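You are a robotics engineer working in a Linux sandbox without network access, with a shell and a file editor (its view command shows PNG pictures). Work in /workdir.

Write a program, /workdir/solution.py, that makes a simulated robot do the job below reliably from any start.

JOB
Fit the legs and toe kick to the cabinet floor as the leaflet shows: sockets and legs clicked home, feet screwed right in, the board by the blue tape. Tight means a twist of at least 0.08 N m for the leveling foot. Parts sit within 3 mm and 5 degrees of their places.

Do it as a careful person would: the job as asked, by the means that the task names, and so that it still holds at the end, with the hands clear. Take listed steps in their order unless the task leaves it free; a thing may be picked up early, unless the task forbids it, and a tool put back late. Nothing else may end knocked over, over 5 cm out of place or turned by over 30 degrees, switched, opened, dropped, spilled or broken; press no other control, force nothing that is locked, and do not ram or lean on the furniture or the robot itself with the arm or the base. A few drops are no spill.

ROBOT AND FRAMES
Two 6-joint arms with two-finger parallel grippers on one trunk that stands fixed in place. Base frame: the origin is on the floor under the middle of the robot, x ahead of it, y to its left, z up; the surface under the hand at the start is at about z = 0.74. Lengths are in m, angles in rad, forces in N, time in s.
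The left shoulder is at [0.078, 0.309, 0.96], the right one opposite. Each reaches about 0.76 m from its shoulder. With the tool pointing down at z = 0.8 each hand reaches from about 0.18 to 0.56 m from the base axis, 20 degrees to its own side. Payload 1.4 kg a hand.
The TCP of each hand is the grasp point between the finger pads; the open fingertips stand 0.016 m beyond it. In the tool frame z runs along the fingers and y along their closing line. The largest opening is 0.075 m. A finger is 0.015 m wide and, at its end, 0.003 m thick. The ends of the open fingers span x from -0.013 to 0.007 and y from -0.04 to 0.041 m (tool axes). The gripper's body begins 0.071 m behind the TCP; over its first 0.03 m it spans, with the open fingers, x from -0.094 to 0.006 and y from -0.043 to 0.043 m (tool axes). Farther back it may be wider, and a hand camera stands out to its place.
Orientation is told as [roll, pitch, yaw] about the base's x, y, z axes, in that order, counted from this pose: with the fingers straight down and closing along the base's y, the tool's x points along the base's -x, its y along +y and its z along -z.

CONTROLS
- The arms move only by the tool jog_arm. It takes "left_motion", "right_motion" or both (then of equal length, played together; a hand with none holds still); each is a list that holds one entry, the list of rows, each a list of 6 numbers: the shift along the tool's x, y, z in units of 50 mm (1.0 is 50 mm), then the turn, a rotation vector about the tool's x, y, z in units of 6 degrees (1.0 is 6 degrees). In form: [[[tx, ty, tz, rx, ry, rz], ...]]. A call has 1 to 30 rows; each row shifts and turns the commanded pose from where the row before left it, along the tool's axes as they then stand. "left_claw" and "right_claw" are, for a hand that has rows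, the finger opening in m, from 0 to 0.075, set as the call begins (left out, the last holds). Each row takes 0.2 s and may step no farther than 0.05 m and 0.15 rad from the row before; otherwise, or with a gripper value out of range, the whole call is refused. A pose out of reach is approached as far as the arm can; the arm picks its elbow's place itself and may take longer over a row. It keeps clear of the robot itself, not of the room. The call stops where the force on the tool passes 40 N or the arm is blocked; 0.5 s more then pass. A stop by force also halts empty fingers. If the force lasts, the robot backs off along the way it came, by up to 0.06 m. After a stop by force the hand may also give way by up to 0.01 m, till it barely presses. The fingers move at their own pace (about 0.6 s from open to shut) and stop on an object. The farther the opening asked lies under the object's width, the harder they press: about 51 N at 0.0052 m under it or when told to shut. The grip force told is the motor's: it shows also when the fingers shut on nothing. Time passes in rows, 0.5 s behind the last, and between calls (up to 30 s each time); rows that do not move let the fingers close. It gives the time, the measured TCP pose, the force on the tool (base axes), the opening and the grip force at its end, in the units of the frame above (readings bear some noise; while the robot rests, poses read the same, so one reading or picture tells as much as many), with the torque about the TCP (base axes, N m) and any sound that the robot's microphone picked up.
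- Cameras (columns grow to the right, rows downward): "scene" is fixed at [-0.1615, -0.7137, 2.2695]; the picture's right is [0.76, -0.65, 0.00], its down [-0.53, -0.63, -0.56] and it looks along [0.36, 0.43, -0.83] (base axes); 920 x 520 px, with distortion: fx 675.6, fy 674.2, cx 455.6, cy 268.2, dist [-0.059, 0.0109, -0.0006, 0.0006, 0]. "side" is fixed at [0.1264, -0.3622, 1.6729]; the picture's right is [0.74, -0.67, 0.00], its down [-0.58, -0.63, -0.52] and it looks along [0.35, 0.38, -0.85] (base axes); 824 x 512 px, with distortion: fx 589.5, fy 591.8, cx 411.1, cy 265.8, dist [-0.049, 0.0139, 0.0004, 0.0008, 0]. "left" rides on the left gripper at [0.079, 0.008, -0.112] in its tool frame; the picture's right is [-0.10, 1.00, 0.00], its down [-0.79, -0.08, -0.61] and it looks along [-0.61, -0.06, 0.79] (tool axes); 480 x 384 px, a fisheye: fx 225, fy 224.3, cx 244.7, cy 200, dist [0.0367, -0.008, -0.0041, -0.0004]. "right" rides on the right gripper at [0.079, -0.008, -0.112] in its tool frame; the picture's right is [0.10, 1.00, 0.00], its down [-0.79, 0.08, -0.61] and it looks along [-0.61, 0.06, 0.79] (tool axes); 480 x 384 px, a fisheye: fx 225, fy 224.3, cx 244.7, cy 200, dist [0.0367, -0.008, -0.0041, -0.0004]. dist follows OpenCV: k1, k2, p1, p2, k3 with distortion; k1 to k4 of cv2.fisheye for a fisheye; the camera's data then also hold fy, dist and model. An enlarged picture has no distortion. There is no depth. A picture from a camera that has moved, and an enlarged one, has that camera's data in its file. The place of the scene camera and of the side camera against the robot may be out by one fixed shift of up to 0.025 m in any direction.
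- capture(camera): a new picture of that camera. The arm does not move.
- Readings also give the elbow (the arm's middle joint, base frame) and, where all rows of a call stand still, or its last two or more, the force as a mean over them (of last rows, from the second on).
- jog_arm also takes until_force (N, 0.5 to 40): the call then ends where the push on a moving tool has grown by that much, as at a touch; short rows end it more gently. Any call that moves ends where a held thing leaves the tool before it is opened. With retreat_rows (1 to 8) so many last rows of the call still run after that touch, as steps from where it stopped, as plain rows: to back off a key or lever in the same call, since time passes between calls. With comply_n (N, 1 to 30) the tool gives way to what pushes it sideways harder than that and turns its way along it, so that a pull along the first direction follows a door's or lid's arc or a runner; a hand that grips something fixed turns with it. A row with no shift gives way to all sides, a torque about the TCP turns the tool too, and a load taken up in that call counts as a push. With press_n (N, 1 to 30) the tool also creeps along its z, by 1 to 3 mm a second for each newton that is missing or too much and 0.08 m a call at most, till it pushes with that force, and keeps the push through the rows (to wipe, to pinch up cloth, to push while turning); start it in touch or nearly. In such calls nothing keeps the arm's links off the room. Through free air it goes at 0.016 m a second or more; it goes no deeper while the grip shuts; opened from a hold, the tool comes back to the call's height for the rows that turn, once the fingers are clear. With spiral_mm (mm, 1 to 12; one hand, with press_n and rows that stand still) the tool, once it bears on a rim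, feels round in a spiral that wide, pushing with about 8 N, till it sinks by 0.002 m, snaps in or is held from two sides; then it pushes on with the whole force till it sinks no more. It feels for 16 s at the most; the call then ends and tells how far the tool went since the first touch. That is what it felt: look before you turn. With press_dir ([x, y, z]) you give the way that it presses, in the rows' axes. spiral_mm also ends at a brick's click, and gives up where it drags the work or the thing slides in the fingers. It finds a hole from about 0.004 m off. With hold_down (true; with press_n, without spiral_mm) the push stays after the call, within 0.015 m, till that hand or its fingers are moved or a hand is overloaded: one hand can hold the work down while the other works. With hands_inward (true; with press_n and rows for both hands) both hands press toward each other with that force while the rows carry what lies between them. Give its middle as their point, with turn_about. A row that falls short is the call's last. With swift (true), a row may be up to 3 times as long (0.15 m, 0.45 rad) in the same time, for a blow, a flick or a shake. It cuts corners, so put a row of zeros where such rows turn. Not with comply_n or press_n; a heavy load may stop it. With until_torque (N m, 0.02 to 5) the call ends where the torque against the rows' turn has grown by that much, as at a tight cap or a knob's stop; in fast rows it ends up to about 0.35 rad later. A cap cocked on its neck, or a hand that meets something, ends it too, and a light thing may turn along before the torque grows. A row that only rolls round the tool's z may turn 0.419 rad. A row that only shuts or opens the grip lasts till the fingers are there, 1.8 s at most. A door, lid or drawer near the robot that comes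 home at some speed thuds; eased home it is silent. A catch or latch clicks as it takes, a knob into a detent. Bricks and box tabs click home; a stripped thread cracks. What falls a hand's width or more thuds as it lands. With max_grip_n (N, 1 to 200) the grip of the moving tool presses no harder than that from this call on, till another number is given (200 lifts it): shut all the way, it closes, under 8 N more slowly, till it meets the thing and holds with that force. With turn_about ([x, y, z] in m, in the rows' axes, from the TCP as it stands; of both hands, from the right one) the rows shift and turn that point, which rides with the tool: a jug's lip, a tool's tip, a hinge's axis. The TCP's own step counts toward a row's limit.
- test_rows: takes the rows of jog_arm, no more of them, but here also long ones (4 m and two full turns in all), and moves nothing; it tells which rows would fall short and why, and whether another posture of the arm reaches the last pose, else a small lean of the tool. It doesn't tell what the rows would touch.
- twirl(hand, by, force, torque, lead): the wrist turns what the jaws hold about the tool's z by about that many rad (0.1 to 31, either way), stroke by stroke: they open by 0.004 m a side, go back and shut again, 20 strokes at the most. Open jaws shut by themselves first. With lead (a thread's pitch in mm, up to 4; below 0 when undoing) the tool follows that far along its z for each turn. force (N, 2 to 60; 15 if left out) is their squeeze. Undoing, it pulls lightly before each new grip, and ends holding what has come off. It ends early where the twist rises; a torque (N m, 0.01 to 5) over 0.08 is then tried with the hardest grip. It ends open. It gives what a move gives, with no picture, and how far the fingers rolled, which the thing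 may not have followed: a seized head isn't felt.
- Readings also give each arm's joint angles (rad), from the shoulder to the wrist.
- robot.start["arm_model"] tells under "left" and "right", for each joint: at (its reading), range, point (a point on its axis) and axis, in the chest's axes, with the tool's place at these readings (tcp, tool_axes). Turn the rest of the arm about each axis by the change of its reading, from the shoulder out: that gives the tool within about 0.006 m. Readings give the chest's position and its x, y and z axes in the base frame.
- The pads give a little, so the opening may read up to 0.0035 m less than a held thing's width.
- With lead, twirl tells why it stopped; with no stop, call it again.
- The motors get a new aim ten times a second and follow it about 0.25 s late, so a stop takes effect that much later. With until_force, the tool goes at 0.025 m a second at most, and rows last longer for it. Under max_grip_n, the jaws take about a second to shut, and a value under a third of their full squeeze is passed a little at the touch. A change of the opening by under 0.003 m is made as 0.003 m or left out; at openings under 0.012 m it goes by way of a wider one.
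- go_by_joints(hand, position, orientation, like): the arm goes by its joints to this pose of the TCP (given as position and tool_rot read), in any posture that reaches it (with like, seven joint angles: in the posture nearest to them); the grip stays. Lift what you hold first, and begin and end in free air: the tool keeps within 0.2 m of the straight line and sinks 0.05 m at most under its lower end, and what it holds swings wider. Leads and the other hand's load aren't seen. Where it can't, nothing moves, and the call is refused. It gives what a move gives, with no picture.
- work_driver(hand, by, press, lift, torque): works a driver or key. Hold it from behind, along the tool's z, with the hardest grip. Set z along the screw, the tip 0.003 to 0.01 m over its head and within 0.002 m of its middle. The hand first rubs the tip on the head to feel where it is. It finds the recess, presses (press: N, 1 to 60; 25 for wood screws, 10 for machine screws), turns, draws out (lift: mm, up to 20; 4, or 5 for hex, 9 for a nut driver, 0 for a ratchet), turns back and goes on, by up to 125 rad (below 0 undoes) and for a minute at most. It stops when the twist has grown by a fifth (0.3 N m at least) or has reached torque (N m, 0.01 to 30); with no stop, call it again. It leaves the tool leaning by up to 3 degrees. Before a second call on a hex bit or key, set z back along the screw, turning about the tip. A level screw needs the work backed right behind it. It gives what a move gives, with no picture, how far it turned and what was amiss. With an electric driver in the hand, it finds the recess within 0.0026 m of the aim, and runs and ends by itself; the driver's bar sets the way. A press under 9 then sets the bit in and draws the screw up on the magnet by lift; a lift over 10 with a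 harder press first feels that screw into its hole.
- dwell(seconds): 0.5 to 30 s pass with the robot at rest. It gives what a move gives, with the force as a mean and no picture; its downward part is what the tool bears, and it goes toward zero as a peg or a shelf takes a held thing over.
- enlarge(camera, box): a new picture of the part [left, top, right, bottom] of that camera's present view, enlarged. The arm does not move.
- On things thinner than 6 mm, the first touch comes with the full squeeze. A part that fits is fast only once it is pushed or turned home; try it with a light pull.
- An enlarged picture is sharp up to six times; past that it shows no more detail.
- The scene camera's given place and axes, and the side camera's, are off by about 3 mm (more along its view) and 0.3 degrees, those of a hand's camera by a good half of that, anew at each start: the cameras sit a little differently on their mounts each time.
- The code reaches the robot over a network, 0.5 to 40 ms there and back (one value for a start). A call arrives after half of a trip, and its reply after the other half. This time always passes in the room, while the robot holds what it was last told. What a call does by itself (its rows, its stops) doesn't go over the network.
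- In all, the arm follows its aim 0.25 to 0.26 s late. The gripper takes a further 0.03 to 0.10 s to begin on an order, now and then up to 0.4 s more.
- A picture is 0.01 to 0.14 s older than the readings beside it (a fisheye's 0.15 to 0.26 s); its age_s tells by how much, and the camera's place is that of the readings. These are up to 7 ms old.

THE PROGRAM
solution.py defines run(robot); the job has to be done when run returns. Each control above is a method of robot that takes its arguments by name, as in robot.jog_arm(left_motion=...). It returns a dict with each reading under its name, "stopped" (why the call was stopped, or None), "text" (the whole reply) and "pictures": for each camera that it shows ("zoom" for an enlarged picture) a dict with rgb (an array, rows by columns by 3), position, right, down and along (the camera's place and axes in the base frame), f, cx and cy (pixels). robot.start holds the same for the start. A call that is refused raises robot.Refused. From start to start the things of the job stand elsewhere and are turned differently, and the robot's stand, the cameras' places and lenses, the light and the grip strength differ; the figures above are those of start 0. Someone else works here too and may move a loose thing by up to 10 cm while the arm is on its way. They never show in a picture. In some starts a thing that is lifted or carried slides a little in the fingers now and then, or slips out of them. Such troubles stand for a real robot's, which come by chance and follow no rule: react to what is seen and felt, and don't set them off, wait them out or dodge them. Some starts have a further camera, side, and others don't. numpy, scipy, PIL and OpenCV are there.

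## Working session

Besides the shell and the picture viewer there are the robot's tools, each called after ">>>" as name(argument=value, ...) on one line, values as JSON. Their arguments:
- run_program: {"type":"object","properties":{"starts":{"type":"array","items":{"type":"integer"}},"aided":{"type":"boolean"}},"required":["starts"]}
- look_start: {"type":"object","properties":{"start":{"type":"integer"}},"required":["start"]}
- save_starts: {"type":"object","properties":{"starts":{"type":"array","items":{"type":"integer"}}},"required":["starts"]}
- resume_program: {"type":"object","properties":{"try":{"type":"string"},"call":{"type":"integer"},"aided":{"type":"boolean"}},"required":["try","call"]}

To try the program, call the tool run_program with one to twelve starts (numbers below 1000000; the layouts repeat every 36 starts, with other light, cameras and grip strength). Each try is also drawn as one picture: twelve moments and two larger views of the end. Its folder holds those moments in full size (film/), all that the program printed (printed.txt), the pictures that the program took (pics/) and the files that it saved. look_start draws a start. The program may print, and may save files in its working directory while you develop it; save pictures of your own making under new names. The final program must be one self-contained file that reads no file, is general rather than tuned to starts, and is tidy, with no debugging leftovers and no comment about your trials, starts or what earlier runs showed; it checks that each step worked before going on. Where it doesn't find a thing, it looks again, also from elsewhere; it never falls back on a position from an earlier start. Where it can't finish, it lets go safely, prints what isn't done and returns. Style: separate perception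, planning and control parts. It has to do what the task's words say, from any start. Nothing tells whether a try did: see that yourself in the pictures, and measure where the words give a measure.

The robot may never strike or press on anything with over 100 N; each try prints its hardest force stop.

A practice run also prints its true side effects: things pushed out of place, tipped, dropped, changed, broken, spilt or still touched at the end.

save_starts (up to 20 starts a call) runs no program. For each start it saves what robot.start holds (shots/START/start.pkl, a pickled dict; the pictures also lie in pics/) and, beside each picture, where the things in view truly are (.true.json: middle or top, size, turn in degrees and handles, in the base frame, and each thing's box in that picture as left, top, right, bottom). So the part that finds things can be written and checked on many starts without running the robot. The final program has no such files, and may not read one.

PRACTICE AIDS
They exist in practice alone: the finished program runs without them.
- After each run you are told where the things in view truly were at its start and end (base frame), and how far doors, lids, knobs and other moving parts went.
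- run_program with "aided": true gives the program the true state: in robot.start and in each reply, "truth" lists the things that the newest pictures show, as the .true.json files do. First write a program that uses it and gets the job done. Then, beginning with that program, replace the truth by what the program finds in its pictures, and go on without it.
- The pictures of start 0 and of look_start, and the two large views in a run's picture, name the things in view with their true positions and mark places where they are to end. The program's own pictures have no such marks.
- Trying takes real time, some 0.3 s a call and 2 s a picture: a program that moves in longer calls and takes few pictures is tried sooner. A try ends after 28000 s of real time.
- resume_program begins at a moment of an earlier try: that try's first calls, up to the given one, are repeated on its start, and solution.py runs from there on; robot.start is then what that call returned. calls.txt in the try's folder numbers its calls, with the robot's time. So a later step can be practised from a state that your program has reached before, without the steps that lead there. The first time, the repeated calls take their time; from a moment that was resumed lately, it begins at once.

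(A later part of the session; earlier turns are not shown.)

```bash
cd /workdir && cat src/f_fit.py
```

```text
DIP = 7 * MM  # fine moves end with this much of a descent
FULL_TURN = 2 * np.pi * THREAD_LENGTH / THREAD_PITCH  # takes a foot to the end of its thread
FREE_RUN, SURELY_TIGHT = FULL_TURN - 45 * DEG, FULL_TURN + 90 * DEG
TIGHT = 0.08  # N m
BOARD_WEIGHT = 3.0
RUNNING_PUSH, TIGHTENING_PUSH = 5.0, 13.0  # these raise the friction of the socket, against which a foot is turned


class Fitter:
    """The hands' skills. Each checks its result and raises Setback if that is amiss."""

    def __init__(self, world, planner, scout):
        self.world, self.planner, self.scout = world, planner, scout

    # ---------------------------------------------------------------- taking and leaving

    def over(self, arm, tool, thing):
        """The tool's pose, raised until the fingertips clear the top of the thing."""
        top = apply(thing.pose, thing.shape.corners)[:, 2].max()
        return self.planner.above(arm, tool, max(HOVER, top + 28 * MM - tool[2, 3]))

    def rise_from(self, arm, thing):
        """Lift the open fingers clear of a thing."""
        top = apply(thing.pose, thing.shape.corners)[:, 2].max()
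        arm.steer(self.planner.way_up(arm, max(HOVER, top + 28 * MM - arm.pose[2, 3])), step=7 * MM)

    def close_in(self, arm, thing, grasp, opening, measure, alone=True):
        """Bring the open fingers round a thing, measuring it anew on the way. They stay over whatever their tips touch."""
        planned, raised = thing.middle, 0.0
        self.scout.go(arm, arm.linkage.read_joints(self.over(arm, thing.pose @ grasp, thing)), opening, alone)
        for count in range(7):
            measure(count > 0)
            goal = shift(0, 0, raised) @ thing.pose @ grasp
            if np.linalg.norm(thing.middle - planned) > 25 * MM or arm.linkage.slack(arm.linkage.read_joints(goal)) < -0.05:
                raise Setback(f"the {thing.shape.name} is not where the hand can take it")
            if np.linalg.norm(place_of(goal) - place_of(arm.pose)) < (1.5 + 0.3 * count) * MM:
                break
            stopped = arm.steer(goal, 6 * MM, DIP, until_force=10)
            short = arm.pose[2, 3] - goal[2, 3]
            if stopped or short > 2.5 * MM and arm.read_pose[2, 3] - arm.aim[2, 3] > 4.5 * MM:
                raised += max(short, 0) + 1 * MM
                if raised > 7.5 * MM:
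                    raise Setback(f"something is in the fingers' way to the {thing.shape.name}")
        arm.tare()

    def seize(self, move):
        """Close the fingers on a loose thing; returns the opening with which they came."""
        arm, thing = move.arm, move.thing
        opening = self.planner.roomy_costs(arm, (thing.pose @ move.grasp)[None], move.width, HOVER, [thing])[1][0]
        self.close_in(arm, thing, move.grasp, opening, lambda again: self.scout.sight(arm, thing, again))
        arm.grip()
        self.world.loose.remove(thing)
        arm.load = Load(thing, inverse(arm.pose) @ thing.pose, move.width)
        arm.load.seat[1, 3] -= apply(arm.load.seat, thing.shape.middle)[1]
        return opening

    def take(self, move):
        arm, thing, opening = move.arm, move.thing, self.seize(move)
        if not arm.holds(move.width) or arm.steer(self.planner.above(arm, arm.pose, HOVER), 8 * MM, until_force=14):
            self.world.lose(thing)
            self.let_go(arm, opening)
            raise Setback(f"the {thing.shape.name} did not come up with the hand")
        self.check_hold(arm)
        if not self.scout.sight_load(arm, 0.0):
            raise Setback(f"the {thing.shape.name} in the hand can't be made out")
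        aside = np.clip(apply(arm.load.seat, thing.shape.middle)[1], -2 * MM, 2 * MM)
        arm.linkage.errors[12] -= aside / 2
        arm.load.seat[1, 3] -= aside / 2

    @staticmethod
    def check_hold(arm):
        if not arm.holds(arm.load.width):
            raise Setback(f"the {arm.load.thing.shape.name} slipped out of the hand")

    def let_go(self, arm, opening):
        """Open the fingers and lift them clear of what they held."""
        thing = arm.load.thing
        arm.relax()
        thing.pose, arm.load = arm.pose @ arm.load.seat, None
        arm.play([], claw=opening, rest=4)
        self.rise_from(arm, thing)

    def carry(self, arm, goal, rise, pressed=False):
        """Bring the load over its goal; returns the goal as spun for the arm, and the opening to let go with."""
        goal, opening = self.planner.spin_for(arm, goal, rise, pressed)
        self.scout.go(arm, arm.linkage.read_joints(shift(0, 0, rise) @ goal @ inverse(arm.load.seat)))
        self.check_hold(arm)
        return goal, opening

    def set_down(self, arm, goal):
        """Stand or lay the load on the panel."""
        thing = arm.load.thing
        goal, opening = self.carry(arm, goal, 22 * MM)
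        seen_level = inverse(self.world.panel.pose)
        goal = self.scout.sight_panel(arm, arm.view()).pose @ seen_level @ goal
        if thing.shape is not BOARD:
            self.scout.sight_load(arm, 0.2)
        goal = spun_like(goal, thing.pose) if thing.shape.round else goal
        for height in (9 * MM, 5 * MM):
            arm.steer(shift(0, 0, height) @ goal @ inverse(arm.load.seat), 6 * MM, DIP)
        arm.tare()
        arm.steer(shift(0, 0, -2.5 * MM) @ goal @ inverse(arm.load.seat), step=1.5 * MM, until_force=3.5)
        self.let_go(arm, opening)
        self.world.loose.append(thing)
        if thing.shape is not BOARD:
            self.scout.sight(arm, thing)

    def back_off(self, arm):
        """Lift a hand out from among the parts."""
        arm.relax()
        if self.planner.clearance(arm, arm.joints[None], arm.width, load=arm.load)[0] < 15 * MM:
            if not arm.load and 5 * MM < arm.width < 60 * MM:
                arm.play([], claw=arm.width + 12 * MM, rest=4)
            arm.steer(self.planner.above(arm, arm.pose, 45 * MM), step=6 * MM, until_force=20)

    def put_aside(self, arm):
        """Set the load down wherever the hand can."""
        self.set_down(arm, self.planner.resting_place(arm))

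    def lower_and_let_go(self, arm):
        """As a last resort, lower the load straight down until it rests on something, and leave it there."""
        arm.tare()
        bottom = apply(arm.pose @ arm.load.seat, arm.load.thing.shape.corners)[:, 2].min()
        arm.steer(shift(0, 0, TABLE_Z - bottom) @ arm.pose, step=2 * MM, until_force=4)
        self.let_go(arm, opening_for(arm.load.width))

    def drag(self, thing, arm, tool, draw, push, measure):
        """Hook a thing with the shut fingertips and draw it along under a push."""
        hook = inverse(thing.pose) @ tool
        self.scout.go(arm, arm.linkage.read_joints(self.planner.above(arm, tool, 25 * MM)), 0.0)
        for height in (14 * MM, 9 * MM):
            measure()
            arm.steer(self.planner.above(arm, thing.pose @ hook, height), step=6 * MM, until_force=8)
        arm.tare()
        arm.steer(thing.pose @ hook, step=1.5 * MM, until_force=3)
        shares = np.linspace(0, 1, 12)[:, None]
        arm.bear(shift(*(shares * draw).T) @ arm.pose, np.minimum(4 * shares, 1) * push, FINGERTIP, [arm.lag] * len(shares), until_force=22)
        arm.relax()
        arm.steer(self.planner.above(arm, shift(*-6 * MM * unit(draw)) @ arm.pose, 40 * MM), step=6 * MM)

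    def rake(self, thing, arm, tool, draw):
        """Draw a part nearer that is too far to grasp."""
        self.drag(thing, arm, shift(0, 0, -4 * MM) @ tool, draw, 1.5 * unit(draw) - 2 * UP, lambda: self.scout.sight(arm, thing))
        thing.pose = shift(*draw) @ thing.pose
        self.world.lose(thing)

    def pull_panel(self, arm, tool, draw):
        """Draw the panel a little nearer by its far edge."""
        panel = self.world.panel
        self.drag(panel, arm, tool, draw + 7 * MM * unit(draw), 6 * unit(draw) - 2.5 * UP, lambda: self.scout.sight_panel(arm, arm.view()))
        self.world.move_panel(shift(*draw) @ panel.pose)
        self.scout.check_panel()

    # ---------------------------------------------------------------- putting parts in

    def line_up(self, arm, gauge):
        """Steer the load to just over the mouth of its place, as the gauge shows it; returns its home."""
        load, shape = arm.load, arm.load.thing.shape
        for count in range(10):
            self.check_hold(arm)
            home = gauge()
            home = spun_like(home, load.thing.pose) if shape.round else home
            misses = apply(inverse(home) @ load.thing.pose, TIPS.get(shape, np.zeros((1, 3))))
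            misses[:, :2] -= TIPS.get(shape, np.zeros((1, 3)))[:, :2]
            gap, aside = misses[:, 2].min() - DEPTH[shape], np.linalg.norm(misses[:, :2], axis=1).max()
            askew = np.linalg.norm(rotation_vector(load.thing.pose @ inverse(home)))
            near = (0.45 + 0.2 * count + 0.8 * (shape is BOARD)) * MM
            if count and gap < 8 * MM and aside < near and askew < (1.2 + 0.2 * count) * DEG:
                break
            if askew > 5 * DEG and np.isinf(self.planner.pose_costs(arm, (home @ inverse(load.seat))[None], load.width, 0, reserve=0)[0]):
                raise Setback(f"the {shape.name} has shifted in the hand")
            wanted = home @ shift(0, 0, DEPTH[shape] + (4.5 if count else 6.5) * MM)
            if askew < 0.7 * DEG and shape is not BOARD:
                wanted[:3, :3] = load.thing.pose[:3, :3]
            arm.steer(wanted @ inverse(load.seat), 4 * MM, DIP, until_force=9)
        return home

    def slide_in(self, arm, gauge, rest=0.0):
        """Slide the load into the mouth of its place and on toward its rest height.

        Returns the plunge and its depth at which the load is to rest, or None twice if the load does not enter.
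        """
        load, shape = arm.load, arm.load.thing.shape
        for _ in range(2):
            home = self.line_up(arm, gauge)
            height = apply(inverse(home) @ load.thing.pose, TIPS.get(shape, np.zeros((1, 3))))[:, 2].mean()
            plunge, mouth = Plunge(arm, place_of(load.seat) * (shape is not BOARD), -home[:3, 2]), height - DEPTH[shape]
            plunge.go(mouth + 8 * MM)
            if plunge.depth < mouth + 5 * MM:
                plunge.wiggle(5, 2.5 * MM)
                plunge.go(mouth + 9 * MM)
            self.check_hold(arm)
            if plunge.depth > mouth + 5 * MM:
                plunge.go(height - rest + 1 * MM, until_force=7)
                return plunge, height - rest
            plunge.go(mouth - 9 * MM)
        return None, None

    @staticmethod
    def press_home(plunge, force, done):
        """Press until done; in between, let the hand give way to whatever wedges the load."""
        for attempt in range(3):
            if not done():
                if attempt:
                    plunge.arm.relax()
                    plunge.start = shift(*-plunge.depth * plunge.down) @ plunge.arm.pose
                    plunge.wiggle(min(force, 12), 1.5 * MM)
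                plunge.press(force + 3 * attempt, done)

    def present(self, arm, hole):
        """Bring the load over its place and see how it now sits in the hand; returns the opening to let go with.

        A leg is measured on the way, over the bare panel, for its end is lost against a dark socket.
        """
        shape = arm.load.thing.shape
        home, rise = self.world.home(shape, hole), DEPTH[shape] + 18 * MM
        if shape is LEG:
            inward = 70 * MM * unit((place_of(self.world.panel.pose) - place_of(home)) * [1, 1, 0])
            goal = self.planner.spin_for(arm, home, rise, True)[0]
            joints = arm.linkage.read_joints(shift(*inward + rise * UP) @ goal @ inverse(arm.load.seat))
            if arm.linkage.slack(joints) > SLACK / 2:
                self.scout.go(arm, joints)
                self.check_hold(arm)
                self.scout.sight_load(arm, 0.18)
        opening = self.carry(arm, home, rise, shape in CLICKING)[1]
        if shape is not LEG:
            self.scout.sight_load(arm, 0.22)
        return opening

    def insert(self, arm, hole, lean):
        """Slide the load into its place and press it home; what takes it may lean by so many degrees."""
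        shape, clicks = arm.load.thing.shape, arm.clicks
        rest = THREAD_LENGTH if shape is FOOT else 0.0
        for _ in range(2):
            opening = self.present(arm, hole)
            plunge, bottom = self.slide_in(arm, lambda: self.scout.gauge(arm, hole, lean), rest)
            if plunge:
                break
        else:
            raise Setback(f"the {shape.name} would not go into its place")
        if shape in CLICKING:
            self.press_home(plunge, 32, lambda: arm.clicks > clicks)
        else:
            plunge.press(5)
            self.press_home(plunge, 7, lambda: plunge.depth > bottom - 2 * MM)
        unheard = shape in CLICKING and arm.clicks <= clicks
        self.leave(arm, hole, opening, rest, -np.inf if unheard else 3.5 * MM, arm.clicks > clicks)

    def press_again(self, move, hole):
        """Grip a part that stands in its place without having clicked, and press it home."""
        arm, opening = move.arm, self.seize(move)
        self.check_hold(arm)
        clicks = arm.clicks
        self.press_home(Plunge(arm, place_of(arm.load.seat)), 32, lambda: arm.clicks > clicks)
        self.leave(arm, hole, opening, 0.0, (3.5 if arm.clicks > clicks else 1.5) * MM, arm.clicks > clicks)

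    def leave(self, arm, hole, opening, rest, tolerance, clicked):
        """Let go of a part in its place, and see that it stands within the tolerance of its rest height."""
        thing, shape, home = arm.load.thing, arm.load.thing.shape, clicked
        self.let_go(arm, opening)
        thing.pose = self.world.home(shape, hole) @ shift(0, 0, rest)
        self.world.fitted[shape, hole] = thing
        try:
            height = self.scout.height_of_fitted(arm, shape, hole, rise=2.5 if clicked else 5)
            home = clicked if height is None else height < rest + tolerance
        finally:
            if not home:
                self.world.unfit(shape, hole)
        if not home:
            raise Setback(f"the {shape.name} did not go right home")

    # ---------------------------------------------------------------- the board

    def follow_panel(self, arm, board):
        """From above the board shows poorly, so a hand finds its way to it by the panel."""
        local = inverse(self.world.panel.pose) @ board.pose
        self.scout.match_panel(arm, arm.view())
        board.pose = self.world.panel.pose @ local

    def draw_board(self, board, squeeze):
        """Lift the board out of its stand by both ends, and stand it on the table nearer to the panel."""
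        (pincher, pinch), (presser, touch) = self.planner.end_holds(board)
        back = -np.sign(pinch[0, 3])  # along the board, toward the end that is pressed on
        self.close_in(presser, board, shift(back * 9 * MM) @ touch, 0.0, lambda again: self.follow_panel(presser, board))
        self.close_in(pincher, board, pinch, BOARD_OPENING, lambda again: self.follow_panel(pincher, board), alone=False)
        pincher.grip(25)
        back, draw = back * board.pose[:3, 0], self.planner.board_shift(board)
        presser.steer(shift(*-9 * MM * back) @ presser.pose, step=3 * MM)
        clamp, rise, half = Clamp({presser: -back, pincher: back}), 28 * MM * UP, BOARD_WEIGHT / 2
        try:
            for offset, lift in ((np.zeros(3), 0), (rise, half), (rise + draw, half), (draw - 2 * MM * UP, -0.5)):
                clamp.go(offset, squeeze, lift)
                if pincher.width < 9 * MM or clamp.closure > 20 * MM:
                    raise Setback("the fingers slid off the board's ends")
            board.pose = shift(*draw) @ board.pose
        finally:
            clamp.go(clamp.offset, 0, max_grip_n=5)
            pincher.play([], claw=BOARD_OPENING, rest=4)
            presser.steer(shift(*12 * MM * back) @ presser.pose, step=4 * MM)
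            for arm in (presser, pincher):
                self.rise_from(arm, board)

    def take_board(self, move, pinch):
        """Pinch the board lightly, so that it swings into line with the fingers, and only then grip it hard and lift it.

        Returns False if its stand keeps it from swinging, or wedges it.
        """
        arm, board = move.arm, move.thing
        self.close_in(arm, board, pinch, BOARD_OPENING, lambda again: self.follow_panel(arm, board))
        arm.grip(25)
        if arm.width < move.width + 1.5 * MM:
            arm.relax()
            arm.grip()
            arm.relax()
        height = arm.pose[2, 3]
        if arm.width < move.width + 0.4 * MM:
            arm.steer(self.planner.way_up(arm, 36 * MM), step=3 * MM, until_force=22)
        if arm.pose[2, 3] < height + 22 * MM:
            arm.relax()
            arm.play([], claw=BOARD_OPENING, rest=4)
            self.rise_from(arm, board)
            return False
        self.world.loose.remove(board)
        arm.load = Load(board, inverse(move.grasp), move.width)
        self.check_hold(arm)
        if abs(move.grasp[0, 3]) > 20 * MM:  # off its middle, the board may have tipped in the fingers
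            self.scout.gauge_held_board(arm, anew=True)
        return True

    def insert_board(self, arm):
        """Slide the board down into both channels; it arrives with its foot swung away from the legs."""
        arrival = self.planner.board_lean(arm) @ shift(0, 9 * MM, 0) @ turn("x", 7 * DEG)
        self.carry(arm, self.world.home(BOARD, None) @ arrival, DEPTH[BOARD] + 25 * MM)
        self.scout.gauge_held_board(arm, anew=True)
        lean, nudge = self.planner.board_lean(arm), Nudge(arm)
        plunge, bottom = self.slide_in(arm, lambda: self.scout.gauge_held_board(arm) @ lean)
        if not plunge:
            raise Setback("the board would not go into the clips")
        plunge.press(8)
        if plunge.depth < bottom - 4 * MM:
            self.press_home(plunge, 14, lambda: plunge.depth > bottom - 4 * MM)
        arm.relax()
        self.leave_board(nudge)

    def stand_board(self, nudge, along):
        """Stand the board on the floors of its channels, so far along from their middle.

        A clip has play on its socket, and tips over under the board unless its ring has been drawn out against the socket.
        """
        arm = nudge.arm
        arm.steer(shift(0, 0, 3 * MM) @ arm.pose, step=2 * MM)
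        home = self.scout.gauge_held_board(arm)
        _, aside, height = apply(inverse(home) @ arm.load.thing.pose, TIPS[BOARD]).T
        if np.abs(aside).max() > 6 * MM or height.max() > 10 * MM:
            raise Setback("the board is not in its channels")
        outward, home = home[:3, 1], home @ shift(along, 0, 0) @ turn("x", -1 * DEG)
        nudge.to(home @ shift(0, 0, 2.5 * MM))
        for height, down in ((2.5, 0), (1, 0), (-1, 6)):
            nudge.to(home @ shift(0, 1.6 * MM, height * MM), 2.5 * outward - down * UP)
        nudge.rest(-BOARD_WEIGHT * UP)

    def square_clips(self, touches, push):
        """Stroke the clips' rings down onto their flanges while pushing them out against their sockets."""
        places = {}
        for (arm, hole), touch in touches.items():
            over = self.world.home(CLIP, hole) @ shift(0, -15 * MM, 12 * MM) @ touch
            self.scout.go(arm, arm.linkage.read_joints(over), 0.0, alone=len(touches) == 1)
            for back in (8 * MM, 5 * MM):
                self.scout.sight_panel(arm, arm.view())
                arm.steer(self.world.home(CLIP, hole) @ shift(0, -back, 0) @ touch, 5 * MM, DIP)
            arm.tare()
            places[arm] = self.world.home(CLIP, hole) @ touch
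        outward = self.world.panel.pose[:3, 1]
        for depths, down in (([0, 0], 0), (np.linspace(0, 5.6, 6), 0.5), (np.linspace(5.6, 8, 3), 0.5)):
            for arm, place in places.items():
                poses = shift(0, 0, -np.array(depths) * MM) @ place
                arm.bear(poses, [push * (outward - down * UP)] * len(poses), FINGERTIP, [arm.lag] * len(poses))
        for arm in places:
            poses = [shift(*-back * MM * outward - 1 * MM * UP) @ arm.pose for back in (3, 6, 10, 15)]
            arm.bear(poses, np.zeros((len(poses), 3)), FINGERTIP, [arm.lag] * len(poses))
        for arm in places:
            arm.steer(self.planner.above(arm, shift(*-8 * MM * outward) @ arm.pose, 20 * MM), step=6 * MM)

    def regrip_board(self, arm, load):
        arm.steer(self.world.home(BOARD, None) @ inverse(load.seat), step=2 * MM)
        arm.grip(18)
        arm.grip()
        self.world.loose.remove(load.thing)
        arm.load = load
        self.check_hold(arm)

    def leave_board(self, nudge):
        """Stand the board in the middle of its channels and let go of it; grip it again for as long as it is off the middle."""
        arm, load, along = nudge.arm, nudge.arm.load, 0.0
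        for count in range(5):
            if count:
                self.regrip_board(arm, load)
            self.stand_board(nudge, along)
            arm.play([], claw=LEAVING_OPENING, rest=10)
            arm.load = None
            self.world.loose.append(load.thing)
            miss = self.scout.gauge_left_board(arm, load.thing)
            if miss is None or abs(miss[0]) < (1.0 + 0.2 * count) * MM:
                break
            load.seat = load.seat @ shift(miss[0] - along)
            along = 0.0
        self.rise_from(arm, load.thing)
        self.right_board(load.thing)

    def right_board(self, board):
        """Square the clips under the board for as long as it leans in them."""
        miss = self.scout.inspect_board(board)
        for push in (3.0, 2.5, 4.0, None):
            if miss is None or abs(miss[0]) > 2.5 * MM or abs(miss[2]) > 6 * MM:
                break
            if np.linalg.norm(miss[:3]) < 2.6 * MM and np.linalg.norm(miss[3:]) < 3.5 * DEG:
                self.world.loose.remove(board)
                self.world.fitted[BOARD, None] = board
                return
            for touches in self.planner.ring_touches() if push else ():
                self.square_clips(touches, push)
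            miss = self.scout.inspect_board(board) if push else None
        raise Setback("the board does not stand straight in its clips")

    # ---------------------------------------------------------------- screwing

    def foot_height(self, arm, hole):
        height = self.scout.height_of_fitted(arm, FOOT, hole)
        if height is None:
            raise Setback("the foot to be screwed in can't be made out")
        return height

    def stroke(self, crank, hole, steps, push):
        def counted():
            for step in steps:
                self.world.turned[hole] += step
                yield step

        crank.stroke(counted(), push)

    def watch_crank(self, crank, hole):
        """Check that the open hand is still round the foot's home, and that the foot sinks as it should."""
        height = self.foot_height(crank.arm, hole)
        if np.linalg.norm(crank.miss(self.world.home(FOOT, hole))[:2]) > 4 * MM:
            raise Setback("the hand has strayed from the foot")
        if abs(height - crank.height) > 3.2 * MM:
            self.world.turned[hole] = np.clip(FULL_TURN * (1 - (height - 1 * MM) / THREAD_LENGTH), 0, FREE_RUN)
            self.world.tight.discard(hole)
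            raise Setback("the foot does not follow its thread")

    def screw(self, hole):
        """Screw a foot in until it is tight."""
        foot, turned = self.world.fitted[FOOT, hole], self.world.turned
        height = THREAD_LENGTH * max(1 - turned[hole] / FULL_TURN, 0)
        foot.pose = self.world.home(FOOT, hole) @ shift(0, 0, THREAD_LENGTH / 2)
        arm, grasp, sweep = self.planner.stroke(foot)
        foot.pose = self.world.home(FOOT, hole) @ shift(0, 0, height)
        self.close_in(arm, foot, grasp, opening_for(FOOT_WIDTH), lambda again: self.foot_height(arm, hole))
        crank = Crank(arm, self.world.home(FOOT, hole), grasp, sweep, height)
        crank.rehearse(lambda: self.scout.sight_panel(arm, arm.view()) and self.world.home(FOOT, hole))
        while turned[hole] < FREE_RUN - 1 * DEG:
            self.stroke(crank, hole, [min(sweep, FREE_RUN - turned[hole])], RUNNING_PUSH)
            self.watch_crank(crank, hole)
        (self.tighten_with_clip if hole in CLIP_HOLES else self.tighten)(crank, hole)
        self.watch_crank(crank, hole)
        self.world.screwed.add(hole)
        self.rise_from(arm, foot)

    def tighten(self, crank, hole):
        """Turn a foot on past the end of its thread, where its leg turns along, and press harder until the twist is enough."""
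        push = TIGHTENING_PUSH
        while hole not in self.world.tight:
            if push > 2 * TIGHTENING_PUSH:
                raise Setback("the foot does not come tight")
            self.stroke(crank, hole, np.array([0.8, 0.1, 0.1]) * crank.sweep, push)
            if self.world.turned[hole] > SURELY_TIGHT:
                push += 4
                if crank.added_twist > TIGHT:
                    self.world.tight.add(hole)

    def tighten_with_clip(self, crank, hole):
        """Turn a foot on in small steps until it is tight, while the other hand's camera watches the clip on its leg.

        A clip that is taken past its home is taken on round, for turning back would loosen the foot.
        """
        channel, span, world = apply(self.world.home(CLIP, hole), CLIP_CHANNEL.middle), 24 * DEG, self.world
        seen = []  # the clip's turn, and the foot's

        def next_step():
            """How far to turn on; None if the clip is hidden where it matters."""
            yaw = self.scout.clip_turn(watcher, hole)
            if yaw is None:
                far = hole in world.tight and seen and seen[-1][0] % (2 * np.pi) + seen[-1][1] - world.turned[hole] > 2 * span
                return span if far else None
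            seen.append((yaw, world.turned[hole]))
            yaws = np.array(seen)[:, 0]
            followed = wrap(np.median(yaws[:5]) - yaws[-2:])
            if followed.min() > 2.5 * DEG or crank.added_twist > TIGHT * (1.2 if followed[-1] > 1 * DEG else 1.8):
                world.tight.add(hole)
            if hole not in world.tight:
                return (0.2 if followed[-1] > 2.5 * DEG else 1.5 if followed[-1] > 1 * DEG else 3.2) * DEG
            left = yaw % (2 * np.pi)
            return 0.0 if abs(yaw) < 4.5 * DEG else max(left - 14 * DEG, 0.7 * left)

        def steps():
            room = span
            while room > 1 * DEG and (step := next_step()):
                yield min(room, step)
                room -= step

        for first in np.array([0, 0.5, 1, 0.25, 0.75]) * (crank.sweep - span):
            crank.swing(first + span)
            swept = crank.arm.body()
            crank.swing(first)
            watcher = self.scout.post_watcher(crank.arm, channel, 0.38, 50 * DEG, swept)
            for _ in range(25):
                step = next_step()
                if step == 0:
                    return
                if step is None:
                    break
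                self.stroke(crank, hole, steps(), TIGHTENING_PUSH)
        raise Setback("the clip does not come round to its place")
```

```bash
cd /workdir && cat src/e_job.py src/g_job.py
```

```text
# How far off a board in the hand may be, in millimetres and degrees: as it is, and when it may have slid in the fingers.
HELD_BOARD, SHIFTED_BOARD = ((2.5, 1.8, 2.5), (1.5, 1.2, 0.8)), ((10, 1.8, 8), (1.5, 4, 0.8))


class Scout:
    """Moves the arms through free air and keeps the world model true with their cameras."""

    # Spots to look at, in the panel's frame, and the kinds of part that are laid out there.
    PART_SPOTS = [((-0.33, -0.04), (SOCKET, LEG)), ((-0.33, 0.18), (SOCKET, LEG)), ((0.35, -0.04), (FOOT, CLIP)), ((0.35, 0.18), (FOOT, CLIP))]
    # Looks that show an arm's errors: place along the panel, distance, and bearing, slant and roll in degrees.
    TRIAL_LOOKS = [(0.05, 0.42, 0, 30, 0), (0.1, 0.33, 35, 25, -35), (0.1, 0.33, -35, 25, 35), (0.12, 0.3, 0, 55, 0),
                   (0.1, 0.3, 20, 10, 70), (0.1, 0.3, -20, 10, -70), (0.14, 0.26, 0, 15, 0), (0.24, 0.3, 0, 35, 0)]

    def __init__(self, world, arms, planner):
        self.world, self.arms, self.planner = world, arms, planner

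    def park(self, arm):
        if np.abs(arm.joints - PARKED).max() > 0.1:
            arm.travel(*self.planner.route(arm, PARKED, arm.width))

    def go(self, arm, joints, claw=None, alone=True, exact=True):
        """Bring an arm to these joint angles, or near them; the other one first gets out of the way."""
        if self.world.panel:
            self.world.move_panel(level(self.world.panel.pose, PANEL_Z))
        for other in self.arms:
            if alone and other is not arm and not other.load:
                self.park(other)
        if not arm.travel(*self.planner.route(arm, joints, max(arm.width, claw or 0)), claw) and exact:
            raise Setback(f"the {arm.side} arm fell short of its goal")

    def look_at(self, point, distance, arms=None, alone=True, **wishes):
        """Bring the best placed free hand's camera to bear on a point; returns the arm and its view, or None twice."""
        choices = [(*self.planner.viewpoint(arm, point, distance, alone=alone, **wishes), arm) for arm in arms or self.arms if not arm.load]
        _, joints, arm = min(choices, key=lambda choice: choice[0])
        if joints is None:
            return None, None
        self.go(arm, joints, WIDEST, alone, exact=False)
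        return arm, arm.view()

    def post_watcher(self, arm, point, distance, slant, hiders=(), across=False):
        """Have the other hand's camera look along the panel, or across it, at a point where this arm works; returns that other arm."""
        watcher = next(other for other in self.arms if other is not arm)
        outward, (along, sight) = point - watcher.linkage.base, self.world.panel.pose[:3, :2].T
        sight = sight if across else along * np.sign(along @ (arm.linkage.base - watcher.linkage.base))
        hiders = [*hiders, *arm.body()] + [thing for thing in self.world.things() if thing.shape in (BOARD, LEAFLET, FOOT)]
        bearing = np.clip(wrap(np.arctan2(sight[1], sight[0]) - np.arctan2(outward[1], outward[0])), -60 * DEG, 60 * DEG)
        if not self.look_at(point, distance, [watcher], False, bearing=bearing, slant=slant, hiders=hiders)[1]:
            raise Setback(f"the {watcher.side} hand finds no place from which to watch")
        return watcher

    def on_panel(self, x, y, z=0.0):
        return apply(self.world.panel.pose, np.array([x, y, z]))

    # ---------------------------------------------------------------- the panel

    def find_panel(self):
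        """Look over the table until the panel shows; returns the view and the sighting."""
        for slant, spot, arm in itertools.product((25, 40), [(0.42, 0.15), (0.42, -0.05), (0.42, 0.35)], self.arms):
            view = None if arm.load else self.look_at(np.r_[spot, PANEL_Z], 0.5, [arm], slant=slant * DEG)[1]
            if view:
                sightings = [locate({view: []}, PANEL, guess, camera_doubt(view, place_of(guess), 15, 3) + doubt(8, 1.5))
                             for guess in guess_panel(view)]
                best = max(sightings, key=lambda sighting: sighting.match * sighting.in_view)
                if best.good(0.6 if self.world.fitted else 0.7, 0.45):
                    return view, best
        raise Setback("the cabinet floor is not to be seen")

    def learn_arms(self):
        """Find the panel, and learn from looks at it where each hand truly is."""
        looks = [self.find_panel()]
        panel = self.world.panel = Thing(PANEL, calibrate(looks[0][1].pose, looks))
        self.guard_leaflet(panel.pose @ shift(0, 0.16, 0))
        for arm in sorted(self.arms, key=lambda arm: arm.linkage is not looks[0][0].linkage):
            side = np.sign(apply(inverse(panel.pose), arm.linkage.base)[0])
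            for along, distance, *angles in self.TRIAL_LOOKS:
                wishes = dict(zip(("bearing", "slant", "roll"), np.array(angles) * DEG))
                view = self.look_at(self.on_panel(side * along, 0), distance, [arm], **wishes)[1]
                if view:
                    known = sum(seen.linkage is arm.linkage for seen, _ in looks)
                    unsure = camera_doubt(view, place_of(panel.pose), *((18, 4), (12, 2.5), (7, 1.5))[min(known, 2)])
                    sighting = locate({view: []}, PANEL, panel.pose, unsure)
                    if sighting.good(0.7, 0.3):
                        looks.append((view, sighting))
                        panel.pose = calibrate(panel.pose, looks)
            if sum(view.linkage is arm.linkage for view, _ in looks) < 3:
                raise Setback(f"the {arm.side} hand has too poor a view of the cabinet floor")

    def check_panel(self):
        """Look whether the panel has been moved, with the hands kept high."""
        with self.world.hands_over(0.12):
            arm, view = self.look_at(place_of(self.world.panel.pose), 0.42)
            if not view or not self.match_panel(arm, view):
                self.world.move_panel(self.find_panel()[1].pose)

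    def in_the_way(self, arm, without=()):
        """The things that may hide something from an arm's camera."""
        for other in self.arms:
            if other.load:
                other.load.thing.pose = other.pose @ other.load.seat
        things = self.world.things() + [other.load.thing for other in self.arms if other.load]
        things += [part for other in self.arms if other is not arm for part in other.body()]
        return [thing for thing in things if thing not in without and thing.shape not in (PANEL, RACK, LEAFLET)]

    def match_panel(self, arm, view):
        """Set the panel, with all that is fitted to it, where this view shows it; returns the sighting, or None."""
        guess, others = self.world.panel.pose, self.in_the_way(arm)
        for slide in (3, 14):
            unsure = camera_doubt(view, place_of(guess), 4, 0.8) + doubt((slide, slide, 0.1), (0.1, 0.1, slide / 4))
            sighting = locate({view: others}, PANEL, guess, unsure)
            if sighting.good(0.62, 0.08):
                self.world.move_panel(sighting.pose)
                return sighting
        return None

    def sight_panel(self, arm, view):
        sighting = self.match_panel(arm, view)
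        if not sighting:
            raise Setback("the cabinet floor is not where it was")
        return sighting

    # ---------------------------------------------------------------- the board and the leaflet

    def guard_leaflet(self, board_pose):
        """Keep the hands out of all the room behind the board in which the leaflet may stand."""
        self.world.fixtures = [thing for thing in self.world.fixtures if thing.shape is not LEAFLET] + [
            Thing(LEAFLET, level(board_pose, TABLE_Z) @ shift(x, 0.045, 0) @ LEAFLET_LEAN) for x in (-0.1, 0.1)]

    def find_board(self, touched=False):
        """Look for the board behind the panel. One that has been touched may be in its clips or on the panel too, or stand askew."""
        known = [(inverse(self.world.panel.pose) @ thing.pose)[:2, 3] for thing in self.world.at_hand(BOARD)]
        self.world.loose = [thing for thing in self.world.loose if thing.shape is not BOARD]
        free, spots = doubt((25, 18, 1), (0.7, 0.3, 5)), [*known, *itertools.product((0, -0.08, 0.08), (0.2, 0.16, 0.25, 0.3))]
        guesses = [(shift(x, y, TABLE_Z - PANEL_Z), free) for x, y in spots if y > 0.135]
        if touched:
            in_clips = inverse(self.world.panel.pose) @ self.world.home(BOARD, None) @ turn("x", -5 * DEG)
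            guesses[1:1] = [(in_clips, pivot_doubt(BOARD.middle, (12, 1, 1), (4, 0.3, 0.3))), (np.eye(4), free)]
            guesses += [(shift(0, y, -10 * MM), doubt((25, 18, 6), (8, 2, 5))) for y in (0.15, 0.19)]
        for distance, slant in ((0.42, 35), (0.5, 50), (0.35, 20)):
            arm, view = self.look_at(self.on_panel(0, 0.17), distance, slant=slant * DEG)
            if view and self.match_panel(arm, view):
                look, best = self.panel_look(arm, view), None
                for guess, unsure in guesses:
                    sighting = locate_board(look, guess, unsure)
                    best = sighting if sighting.good(best.match + 0.02 if best else 0.62, 0.25) else best
                    if best and best.match > 0.85:
                        break
                if best:
                    board = Thing(BOARD, self.world.panel.pose @ best.pose)
                    self.world.loose.append(board)
                    if touched:
                        self.watch_board(arm)
                        closer = locate_board(self.board_looks(arm), best.pose, best.covariance + doubt((3, 4, 1), (3, 0.3, 1)))
                        best = closer if closer.good(0.6, 0.05) else best
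                    self.world.move_panel(level(self.world.panel.pose, PANEL_Z))
                    board.pose = self.world.panel.pose @ best.pose
                    return board
        raise Setback("the board is not to be seen")

    def find_leaflet(self, board):
        frame = level(board.pose, TABLE_Z)
        self.guard_leaflet(frame)
        view = self.look_at(apply(frame, np.array([0, 0.14, 0.15])), 0.55, slant=65 * DEG)[1]
        if view:
            unsure = doubt((18, 15, 2), (1.5, 0.4, 4), frame)
            best = max((locate({view: [board]}, LEAFLET, frame @ shift(x, 0.06, 0) @ LEAFLET_LEAN, unsure) for x in np.arange(-0.16, 0.17, 0.04)),
                       key=lambda sighting: sighting.match * sighting.in_view ** 0.3)
            if best.good(0.55, 0.25):
                self.world.fixtures = [thing for thing in self.world.fixtures if thing.shape is not LEAFLET] + [Thing(LEAFLET, best.pose)]

    # ---------------------------------------------------------------- the small parts

    def survey(self):
        """Find everything that is laid out on the table."""
        self.world.loose, self.world.panel_origin = [], place_of(self.world.panel.pose)
        self.find_leaflet(self.find_board())
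        for spot, shapes in self.PART_SPOTS:
            self.look_over(self.on_panel(*spot), shapes)
        rack = find_rack(self.world.panel, self.world.at_hand(SOCKET))
        if rack is not None:
            self.world.fixtures += [Thing(RACK, rack), Thing(RACK, rack @ shift(RACK_SPAN, 0, 0))]
        self.find_missing()
        self.world.ground = TABLE_Z

    def missing(self):
        held = [arm.load.thing.shape for arm in self.arms if arm.load]
        return [shape for shape in (SOCKET, LEG, FOOT, CLIP) if self.world.missing(shape) > held.count(shape)]

    def find_missing(self, rounds=2):
        """Look for parts that are not accounted for: where one was last seen, then everywhere, and again from other sides."""
        near, self.world.last_seen = self.world.last_seen, None
        spots = [self.on_panel(x, y) for (x, y), _ in self.PART_SPOTS] + [self.on_panel(x, y) for x in (-0.12, 0.12) for y in (-0.04, 0.18)]
        if near is not None:
            spots = [np.r_[near[:2], PANEL_Z]] + sorted(spots, key=lambda spot: np.linalg.norm(spot - near))
        with self.world.hands_over(0.08):
            for attempt, spot in itertools.product(range(rounds), spots):
                if self.missing():
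                    bearing, slant = self.planner.random.uniform((-50, -10), (50, 45)) if attempt else (0, 22)
                    self.look_over(spot, self.missing(), bearing=bearing * DEG, slant=slant * DEG)

    def look_into(self, shape, hole):
        """See whether a part that was lost over its place stands in it."""
        home, near = self.world.home(shape, hole), self.world.last_seen
        if not self.world.missing(shape) or near is not None and np.linalg.norm((near - place_of(home))[:2]) > 60 * MM:
            return
        arm, view = self.look_at(apply(home, shape.middle), 0.3, slant=45 * DEG)
        if view:
            self.sight_panel(arm, view)
            guess, others = self.world.home(shape, hole) @ shift(0, 0, 6 * MM), self.in_the_way(arm)
            zoom = arm.view(apply(guess, shape.middle), shape.radius + 30 * MM)
            sighting = locate({zoom: others}, shape, guess, doubt((1.5, 1.5, 5), (3, 3, 12)))
            if sighting.good(0.7, 0.25) and has_colour(zoom, shape, sighting.pose, others):
                self.world.loose.append(Thing(shape, sighting.pose))

    def look_over(self, spot, shapes, **wishes):
        """Enlarge each blot of the right colour round a spot, and note the parts that are found."""
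        arm, view = self.look_at(spot, 0.36, **wishes)
        for group in ((SOCKET, LEG), (FOOT,), (CLIP,)) if view else ():
            tried = []
            while len(tried) < 12 and set(group) & set(shapes) & set(self.missing()):
                others = self.in_the_way(arm)
                known = others + [thing for thing in self.world.fixtures if thing.shape is LEAFLET and CLIP not in group]
                seeds = [seed for seed in blobs(view, group[0], spot, 0.25, known)
                         if self.on_table(seed) and all(np.linalg.norm(seed - old) > 18 * MM for old in tried)]
                if not seeds:
                    break
                tried.append(seeds[0])
                support = self.world.support(seeds[0])
                seed = view.on_plane(view.project(seeds[0]), support + 22 * MM)
                zoom = arm.view(seed, 0.085)
                thing = identify(zoom, group, seed, support, others)
                if thing and thing.shape in self.missing() and all(np.linalg.norm(thing.middle - other.middle) > 25 * MM for other in others):
                    self.world.loose.append(thing)
                    if not thing.ends_known:
                        tell_ends(zoom, thing, others)

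    def on_table(self, point):
        x, y, _ = apply(inverse(self.world.panel.pose), point)
        return -0.56 < x < 0.62 and -0.26 < y < 0.44

    def sight(self, arm, thing, again=False):
        """Measure a loose thing anew, with less doubt if that is done again. If it is gone, strike it off."""
        shape, others, millimetres = thing.shape, self.in_the_way(arm, [thing]), 2.0 if again else 4.0
< truncated lines 245-290 >
...t.detail + lead < 1.95:
                other = locate({view: others}, shape, guess, unsure(slide))
                if other.match + other.detail > max(best.match + best.detail + lead, 1.25):
                    best = other
        if best.good(0.55, 0.08):
            load.seat, load.thing.pose = inverse(arm.pose) @ best.pose, best.pose
        return best.good(0.55, 0.08)

    def sight_fitted(self, arm, view, thing, lean=1.0, rise=0.3, spin=0.1):
        """Measure a fitted part, which may lean about its hole, stand high or be turned by so many degrees and millimetres."""
        unsure = pivot_doubt((thing.middle - place_of(self.world.panel.pose)) * UP, (1, 1, rise), (lean, lean, spin)) + doubt(0.5, 0.05)
        sighting = locate({view: self.in_the_way(arm, [thing])}, thing.shape, thing.pose, unsure)
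        if sighting.good(0.5, 0.05):
            thing.pose = sighting.pose
        return sighting.good(0.5, 0.05)

    def gauge(self, arm, hole, lean):
        """Measure the held part and what is to take it, which may lean by so many degrees; returns the part's home."""
        shape = arm.load.thing.shape
        panel = self.sight_panel(arm, arm.view())
        home = self.world.home(shape, hole)
        top, bottom = apply(arm.load.thing.pose, 2 * shape.middle[2] * UP), apply(home, (DEPTH[shape] - 20 * MM) * UP)
        zoom = arm.view((top + bottom) / 2, np.linalg.norm(top - bottom) / 2 + 35 * MM)
        self.sight_load(arm, 0.4, zoom)
        if shape is SOCKET:
            closer = refine({zoom: self.in_the_way(arm)}, PANEL, panel.pose, panel.pose, panel.covariance)
            if closer.good(0.6, 0):
                self.world.move_panel(closer.pose)
            return self.world.home(shape, hole)
        receiver = self.world.fitted[RECEIVER[shape], hole]
        receiver.pose = self.world.home(receiver.shape, hole)
        self.sight_fitted(arm, zoom, receiver, lean)
        home = home @ turn("z", CLIP_LEAD)
        return spun_like(receiver.pose @ shift(0, 0, HOME_HEIGHT[shape] - HOME_HEIGHT[receiver.shape]), home)

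    def height_of_fitted(self, arm, shape, hole, rise=3.0):
        """Measure a part in its place; returns how far it stands over its home, or None if it is not seen there."""
        thing = self.world.fitted[shape, hole]
        self.sight_panel(arm, arm.view())
        before = thing.pose
        if not self.sight_fitted(arm, arm.view(thing.middle, shape.radius + 25 * MM), thing, 1.2, rise, 3.0):
            return None
        if shape.round:
            thing.pose = spun_like(thing.pose, before)
        return apply(inverse(self.world.home(shape, hole)), thing.middle)[2] - shape.middle[2]

    def check_clicked(self):
        """After a pop, look which of the parts that were clicked in has come out."""
        for arm in self.arms:
            arm.pops = 0
        for hole in HOLES:
            shape = next((shape for shape in (LEG, SOCKET) if (shape, hole) in self.world.fitted), None)
            arm = shape and (FOOT, hole) not in self.world.fitted and self.look_at(self.world.fitted[shape, hole].middle, 0.3, slant=45 * DEG)[0]
            if arm:
                height = self.height_of_fitted(arm, shape, hole)
                if height is None or height > 2.5 * MM:
                    self.world.unfit(shape, hole)

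    def clip_turn(self, watcher, hole):
        """The clockwise angle that takes a fitted clip to its home; None if its channel is hidden."""
        self.sight_panel(watcher, watcher.view())
        clip, home = self.world.fitted[CLIP, hole], self.world.home(CLIP, hole)
        zoom = watcher.view(apply(home, CLIP.middle), 75 * MM)
        pose = find_channel(zoom, home, self.in_the_way(watcher, [clip]))
        if pose is None:
            return None
        clip.pose = pose
        self.sight_fitted(watcher, zoom, clip, lean=0.3, spin=4)
        return yaw_of(inverse(home) @ clip.pose)

    # ---------------------------------------------------------------- the board at its place

    def watch_board(self, arm, face=False):
        """Have the other hand's camera watch the board from its end, or else look at its face."""
        self.post_watcher(arm, self.on_panel(0, 0.11, 0.04 + 0.07 * face), 0.5, 55 * DEG, across=face)

    def panel_look(self, arm, view):
        """Move a view into the panel's frame; returns it with the things that may hide the board in it."""
        frame = inverse(self.world.panel.pose)
        view.pose = frame @ view.pose
        return {view: [Thing(thing.shape, frame @ thing.pose) for thing in self.in_the_way(arm) if thing.shape is not BOARD]}

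    def board_looks(self, arm, all_round=False):
        """Views of the board in the panel's frame: the other hand's, from where it is or from all round, and this hand's own."""
        watcher, looks = next(other for other in self.arms if other is not arm), {}
        for face in (True, False) if all_round else (False,):
            with suppress(Setback):
                if all_round:
                    self.watch_board(arm, face)
                panel, view = self.world.panel.pose, watcher.view(self.on_panel(0, 0.06, 0.03), 0.27)
                self.sight_panel(watcher, view)
                looks |= self.panel_look(watcher, view)
                self.world.move_panel(panel)
        if not looks:
            raise Setback(f"the {watcher.side} hand has no view of the board")
        view = arm.view()
        self.match_panel(arm, view)
        return looks | self.panel_look(arm, view)

    def gauge_held_board(self, arm, anew=False):
        """Measure the held board, which lies flat between the pads but may have slid on them; returns its home."""
        load, looks = arm.load, self.board_looks(arm, anew)
        tool, seat = inverse(self.world.panel.pose) @ arm.pose, load.seat
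        seat = moved(seat, np.r_[0, 0, 0, turn_between(seat[:3, 1], np.array([0, np.sign(seat[1, 1]), 0]))], np.zeros(3))
        guess, best = tool @ shift(0, -seat[1, 3], 0) @ seat, None
        for sizes in (SHIFTED_BOARD,) if anew else (HELD_BOARD, SHIFTED_BOARD):
            sighting = locate_board(looks, guess, pivot_doubt(apply(guess, BOARD.middle) - place_of(tool), *sizes, guess))
            best = sighting if sighting.good(best.match + 0.1 if best else 0.58, 0.05) else best
            if best and best.match > 0.72:
                break
        if not best:
            raise Setback("the board in the hand can't be made out")
        load.seat, load.thing.pose = inverse(tool) @ best.pose, self.world.panel.pose @ best.pose
        return self.world.home(BOARD, None)

    def gauge_left_board(self, arm, board, all_round=False):
        """Measure the board that has been let go in its channels; returns the twist by which it is off its home, or None."""
        looks, middle = self.board_looks(arm, all_round), shift(*BOARD.middle)
        home = inverse(self.world.panel.pose) @ self.world.home(BOARD, None)
        unsure = pivot_doubt(BOARD.middle, (6 if all_round else 2.5, 0.8, 0.7), (3, 0.2, 0.2))
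        best = max((locate_board(looks, home @ shift(0, 0.5 * MM, 0) @ turn("x", -lean * DEG), unsure) for lean in (2, 9)),
                   key=lambda sighting: sighting.match)
        if not best.good(0.58, 0.05):
            return None
        board.pose = self.world.panel.pose @ best.pose
        return twist_between(home @ middle, best.pose @ middle)

    def inspect_board(self, board):
        """Bring both cameras to bear on the board in its channels, and measure it; from a second place if need be."""
        for distance, slant in ((0.3, 30), (0.4, 45)):
            arm = self.look_at(self.on_panel(0, 0.09, 0.04), distance, slant=slant * DEG)[0]
            if arm and (miss := self.gauge_left_board(arm, board, all_round=True)) is not None:
                return miss
        return None


# ======================================================================================
# The job
# ======================================================================================


class Job:
    """Takes the leaflet's steps in their order, and goes on after a setback."""

    TRIES = 8

    def __init__(self, robot):
        self.world = World()
        self.arms = [Arm(robot, side) for side in ("left", "right")]
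        self.planner = Planner(self.world, self.arms)
        self.scout = Scout(self.world, self.arms, self.planner)
        self.fitter = Fitter(self.world, self.planner, self.scout)

    @property
    def holder(self):
        return next((arm for arm in self.arms if arm.load), None)

    # ---------------------------------------------------------------- the steps

    def prepare(self, attempt):
        self.scout.learn_arms()
        self.scout.survey()

    def make_room(self, attempt, board=None):
        """Draw the panel nearer where its far side is at the end of the arms' reach, or the board needs the room."""
        pull = None if attempt else self.planner.panel_pull(board)
        if pull:
            self.fitter.pull_panel(*pull)

    def bring(self, shape, hole, attempt):
        """Make one move toward having a part of that shape in its place."""
        if self.world.last_seen is not None or not self.world.at_hand(shape):
            self.scout.look_into(shape, hole)
            self.scout.find_missing()
        for thing in self.world.at_hand(shape):
            self.scout.learn_ends(thing)
        things = [thing for thing in self.world.at_hand(shape) if thing.ends_known]
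        if not things:
            raise Setback(f"no {shape.name} is at hand")
        self.world.move_panel(level(self.world.panel.pose, PANEL_Z))
        home = self.world.home(shape, hole)
        in_place = [thing for thing in things if np.linalg.norm((thing.middle - place_of(home))[:2]) < 30 * MM]
        on_panel = [thing for thing in things if self.world.support(thing.middle) == PANEL_Z]
        moves = (self.planner.next_move(choice, home, attempt) for choice in (in_place, on_panel, things) if choice)
        move = next(filter(None, moves), None)
        if move is None:
            self.fitter.rake(*self.planner.rake(things))
        elif move.final and shape in CLICKING and attempt % 3 < 2 and move.thing.sunk_into(home):
            self.fitter.press_again(move, hole)
        else:
            self.fitter.take(move)
            if move.final:
                self.fitter.insert(move.arm, hole, 1.2 if attempt or shape is FOOT else 0.5)
            else:
                self.fitter.set_down(move.arm, move.goal)

    def fit(self, shape, hole, attempt):
        for _ in range(8):
            if (shape, hole) not in self.world.fitted:
                self.bring(shape, hole, attempt)
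        if (shape, hole) not in self.world.fitted:
            raise Setback(f"no {shape.name} could be brought to its place")
        if shape is FOOT:
            self.fitter.screw(hole)

    def take_board(self, attempt):
        """Take the board; one that no hand can take from its stand is first drawn nearer."""
        for drawn in (False, True):
            board = self.scout.find_board(touched=drawn or attempt > 0)
            plan = self.planner.board_move(board)
            if plan and self.fitter.take_board(*plan):
                return
            if not drawn:
                self.make_room(0, board)
                self.fitter.draw_board(self.scout.find_board(touched=attempt > 0), 10 + attempt)
        raise Setback("the board could not be taken")

    def fit_board(self, attempt):
        """Take the board and put it in; one that is in hand from an earlier try is taken anew only now and then."""
        if attempt % 4 == 3 and self.holder:
            self.fitter.put_aside(self.holder)
        if not self.holder:
            self.take_board(attempt)
        self.fitter.insert_board(self.holder)

    # ---------------------------------------------------------------- their order

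    def undone(self):
        """The parts that are not yet home, in the leaflet's order; within one kind, the far places come first."""
        def reach(hole):
            return min(np.linalg.norm(place_of(self.world.home(BOARD, hole)) - arm.linkage.base) for arm in self.arms)

        return [(shape, hole) for shape, holes in PLACES.items()
                for hole in (sorted(holes, key=reach, reverse=True) if self.world.panel else holes)
                if (shape, hole) not in self.world.fitted or shape is FOOT and hole not in self.world.screwed]

    def recover(self):
        """Free the hands after a setback, and find again what has gone astray."""
        for arm in self.arms:
            if arm.load and arm.width < arm.load.width and not arm.holds(arm.load.width):
                self.world.last_seen, arm.load = place_of(arm.pose), None
            self.fitter.back_off(arm)
            if arm.stalls > 2 and not arm.load:
                arm.unwind(PARKED)
        if self.world.panel:
            self.scout.check_panel()
        for arm in self.arms:
            if arm.load and arm.load.thing.shape is not BOARD:
                self.fitter.put_aside(arm)

    def persist(self, step, *args):
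        """Try a step until it works; returns whether it did."""
        for attempt in range(self.TRIES):
            try:
                if attempt:
                    self.recover()
                step(*args, attempt)
                return True
            except (Setback, ValueError) as setback:
                print(f"Setback: {setback}.")
        return False

    def work(self):
        for _ in range(2 * len(self.undone())):
            if any(arm.pops for arm in self.arms):
                self.persist(lambda attempt: self.scout.check_clicked())
            if not self.undone():
                return
            shape, hole = self.undone()[0]
            if not (self.persist(self.fit_board) if shape is BOARD else self.persist(self.fit, shape, hole)):
                return

    def withdraw(self, attempt):
        """Bring the hands clear of the work, after setting down what they hold."""
        for arm in self.arms:
            if arm.load:
                self.fitter.back_off(arm)
                self.fitter.put_aside(arm)
            self.fitter.back_off(arm)
            self.scout.park(arm)

    def give_up(self):
        for arm in self.arms:
            with suppress(Setback):
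                if arm.load:
                    self.fitter.lower_and_let_go(arm)
                self.fitter.back_off(arm)

    def report(self):
        for shape, hole in self.undone():
            print(f"Not done: the {shape.name}" + (f" at the {hole} hole." if hole else "."))
        if not self.undone():
            print("Done: the sockets, clips, legs, feet and the board are fitted.")


def run(robot):
    job = Job(robot)
    if job.persist(job.prepare) and job.persist(job.make_room):
        job.work()
    if not job.persist(job.withdraw):
        job.give_up()
    job.report()
```

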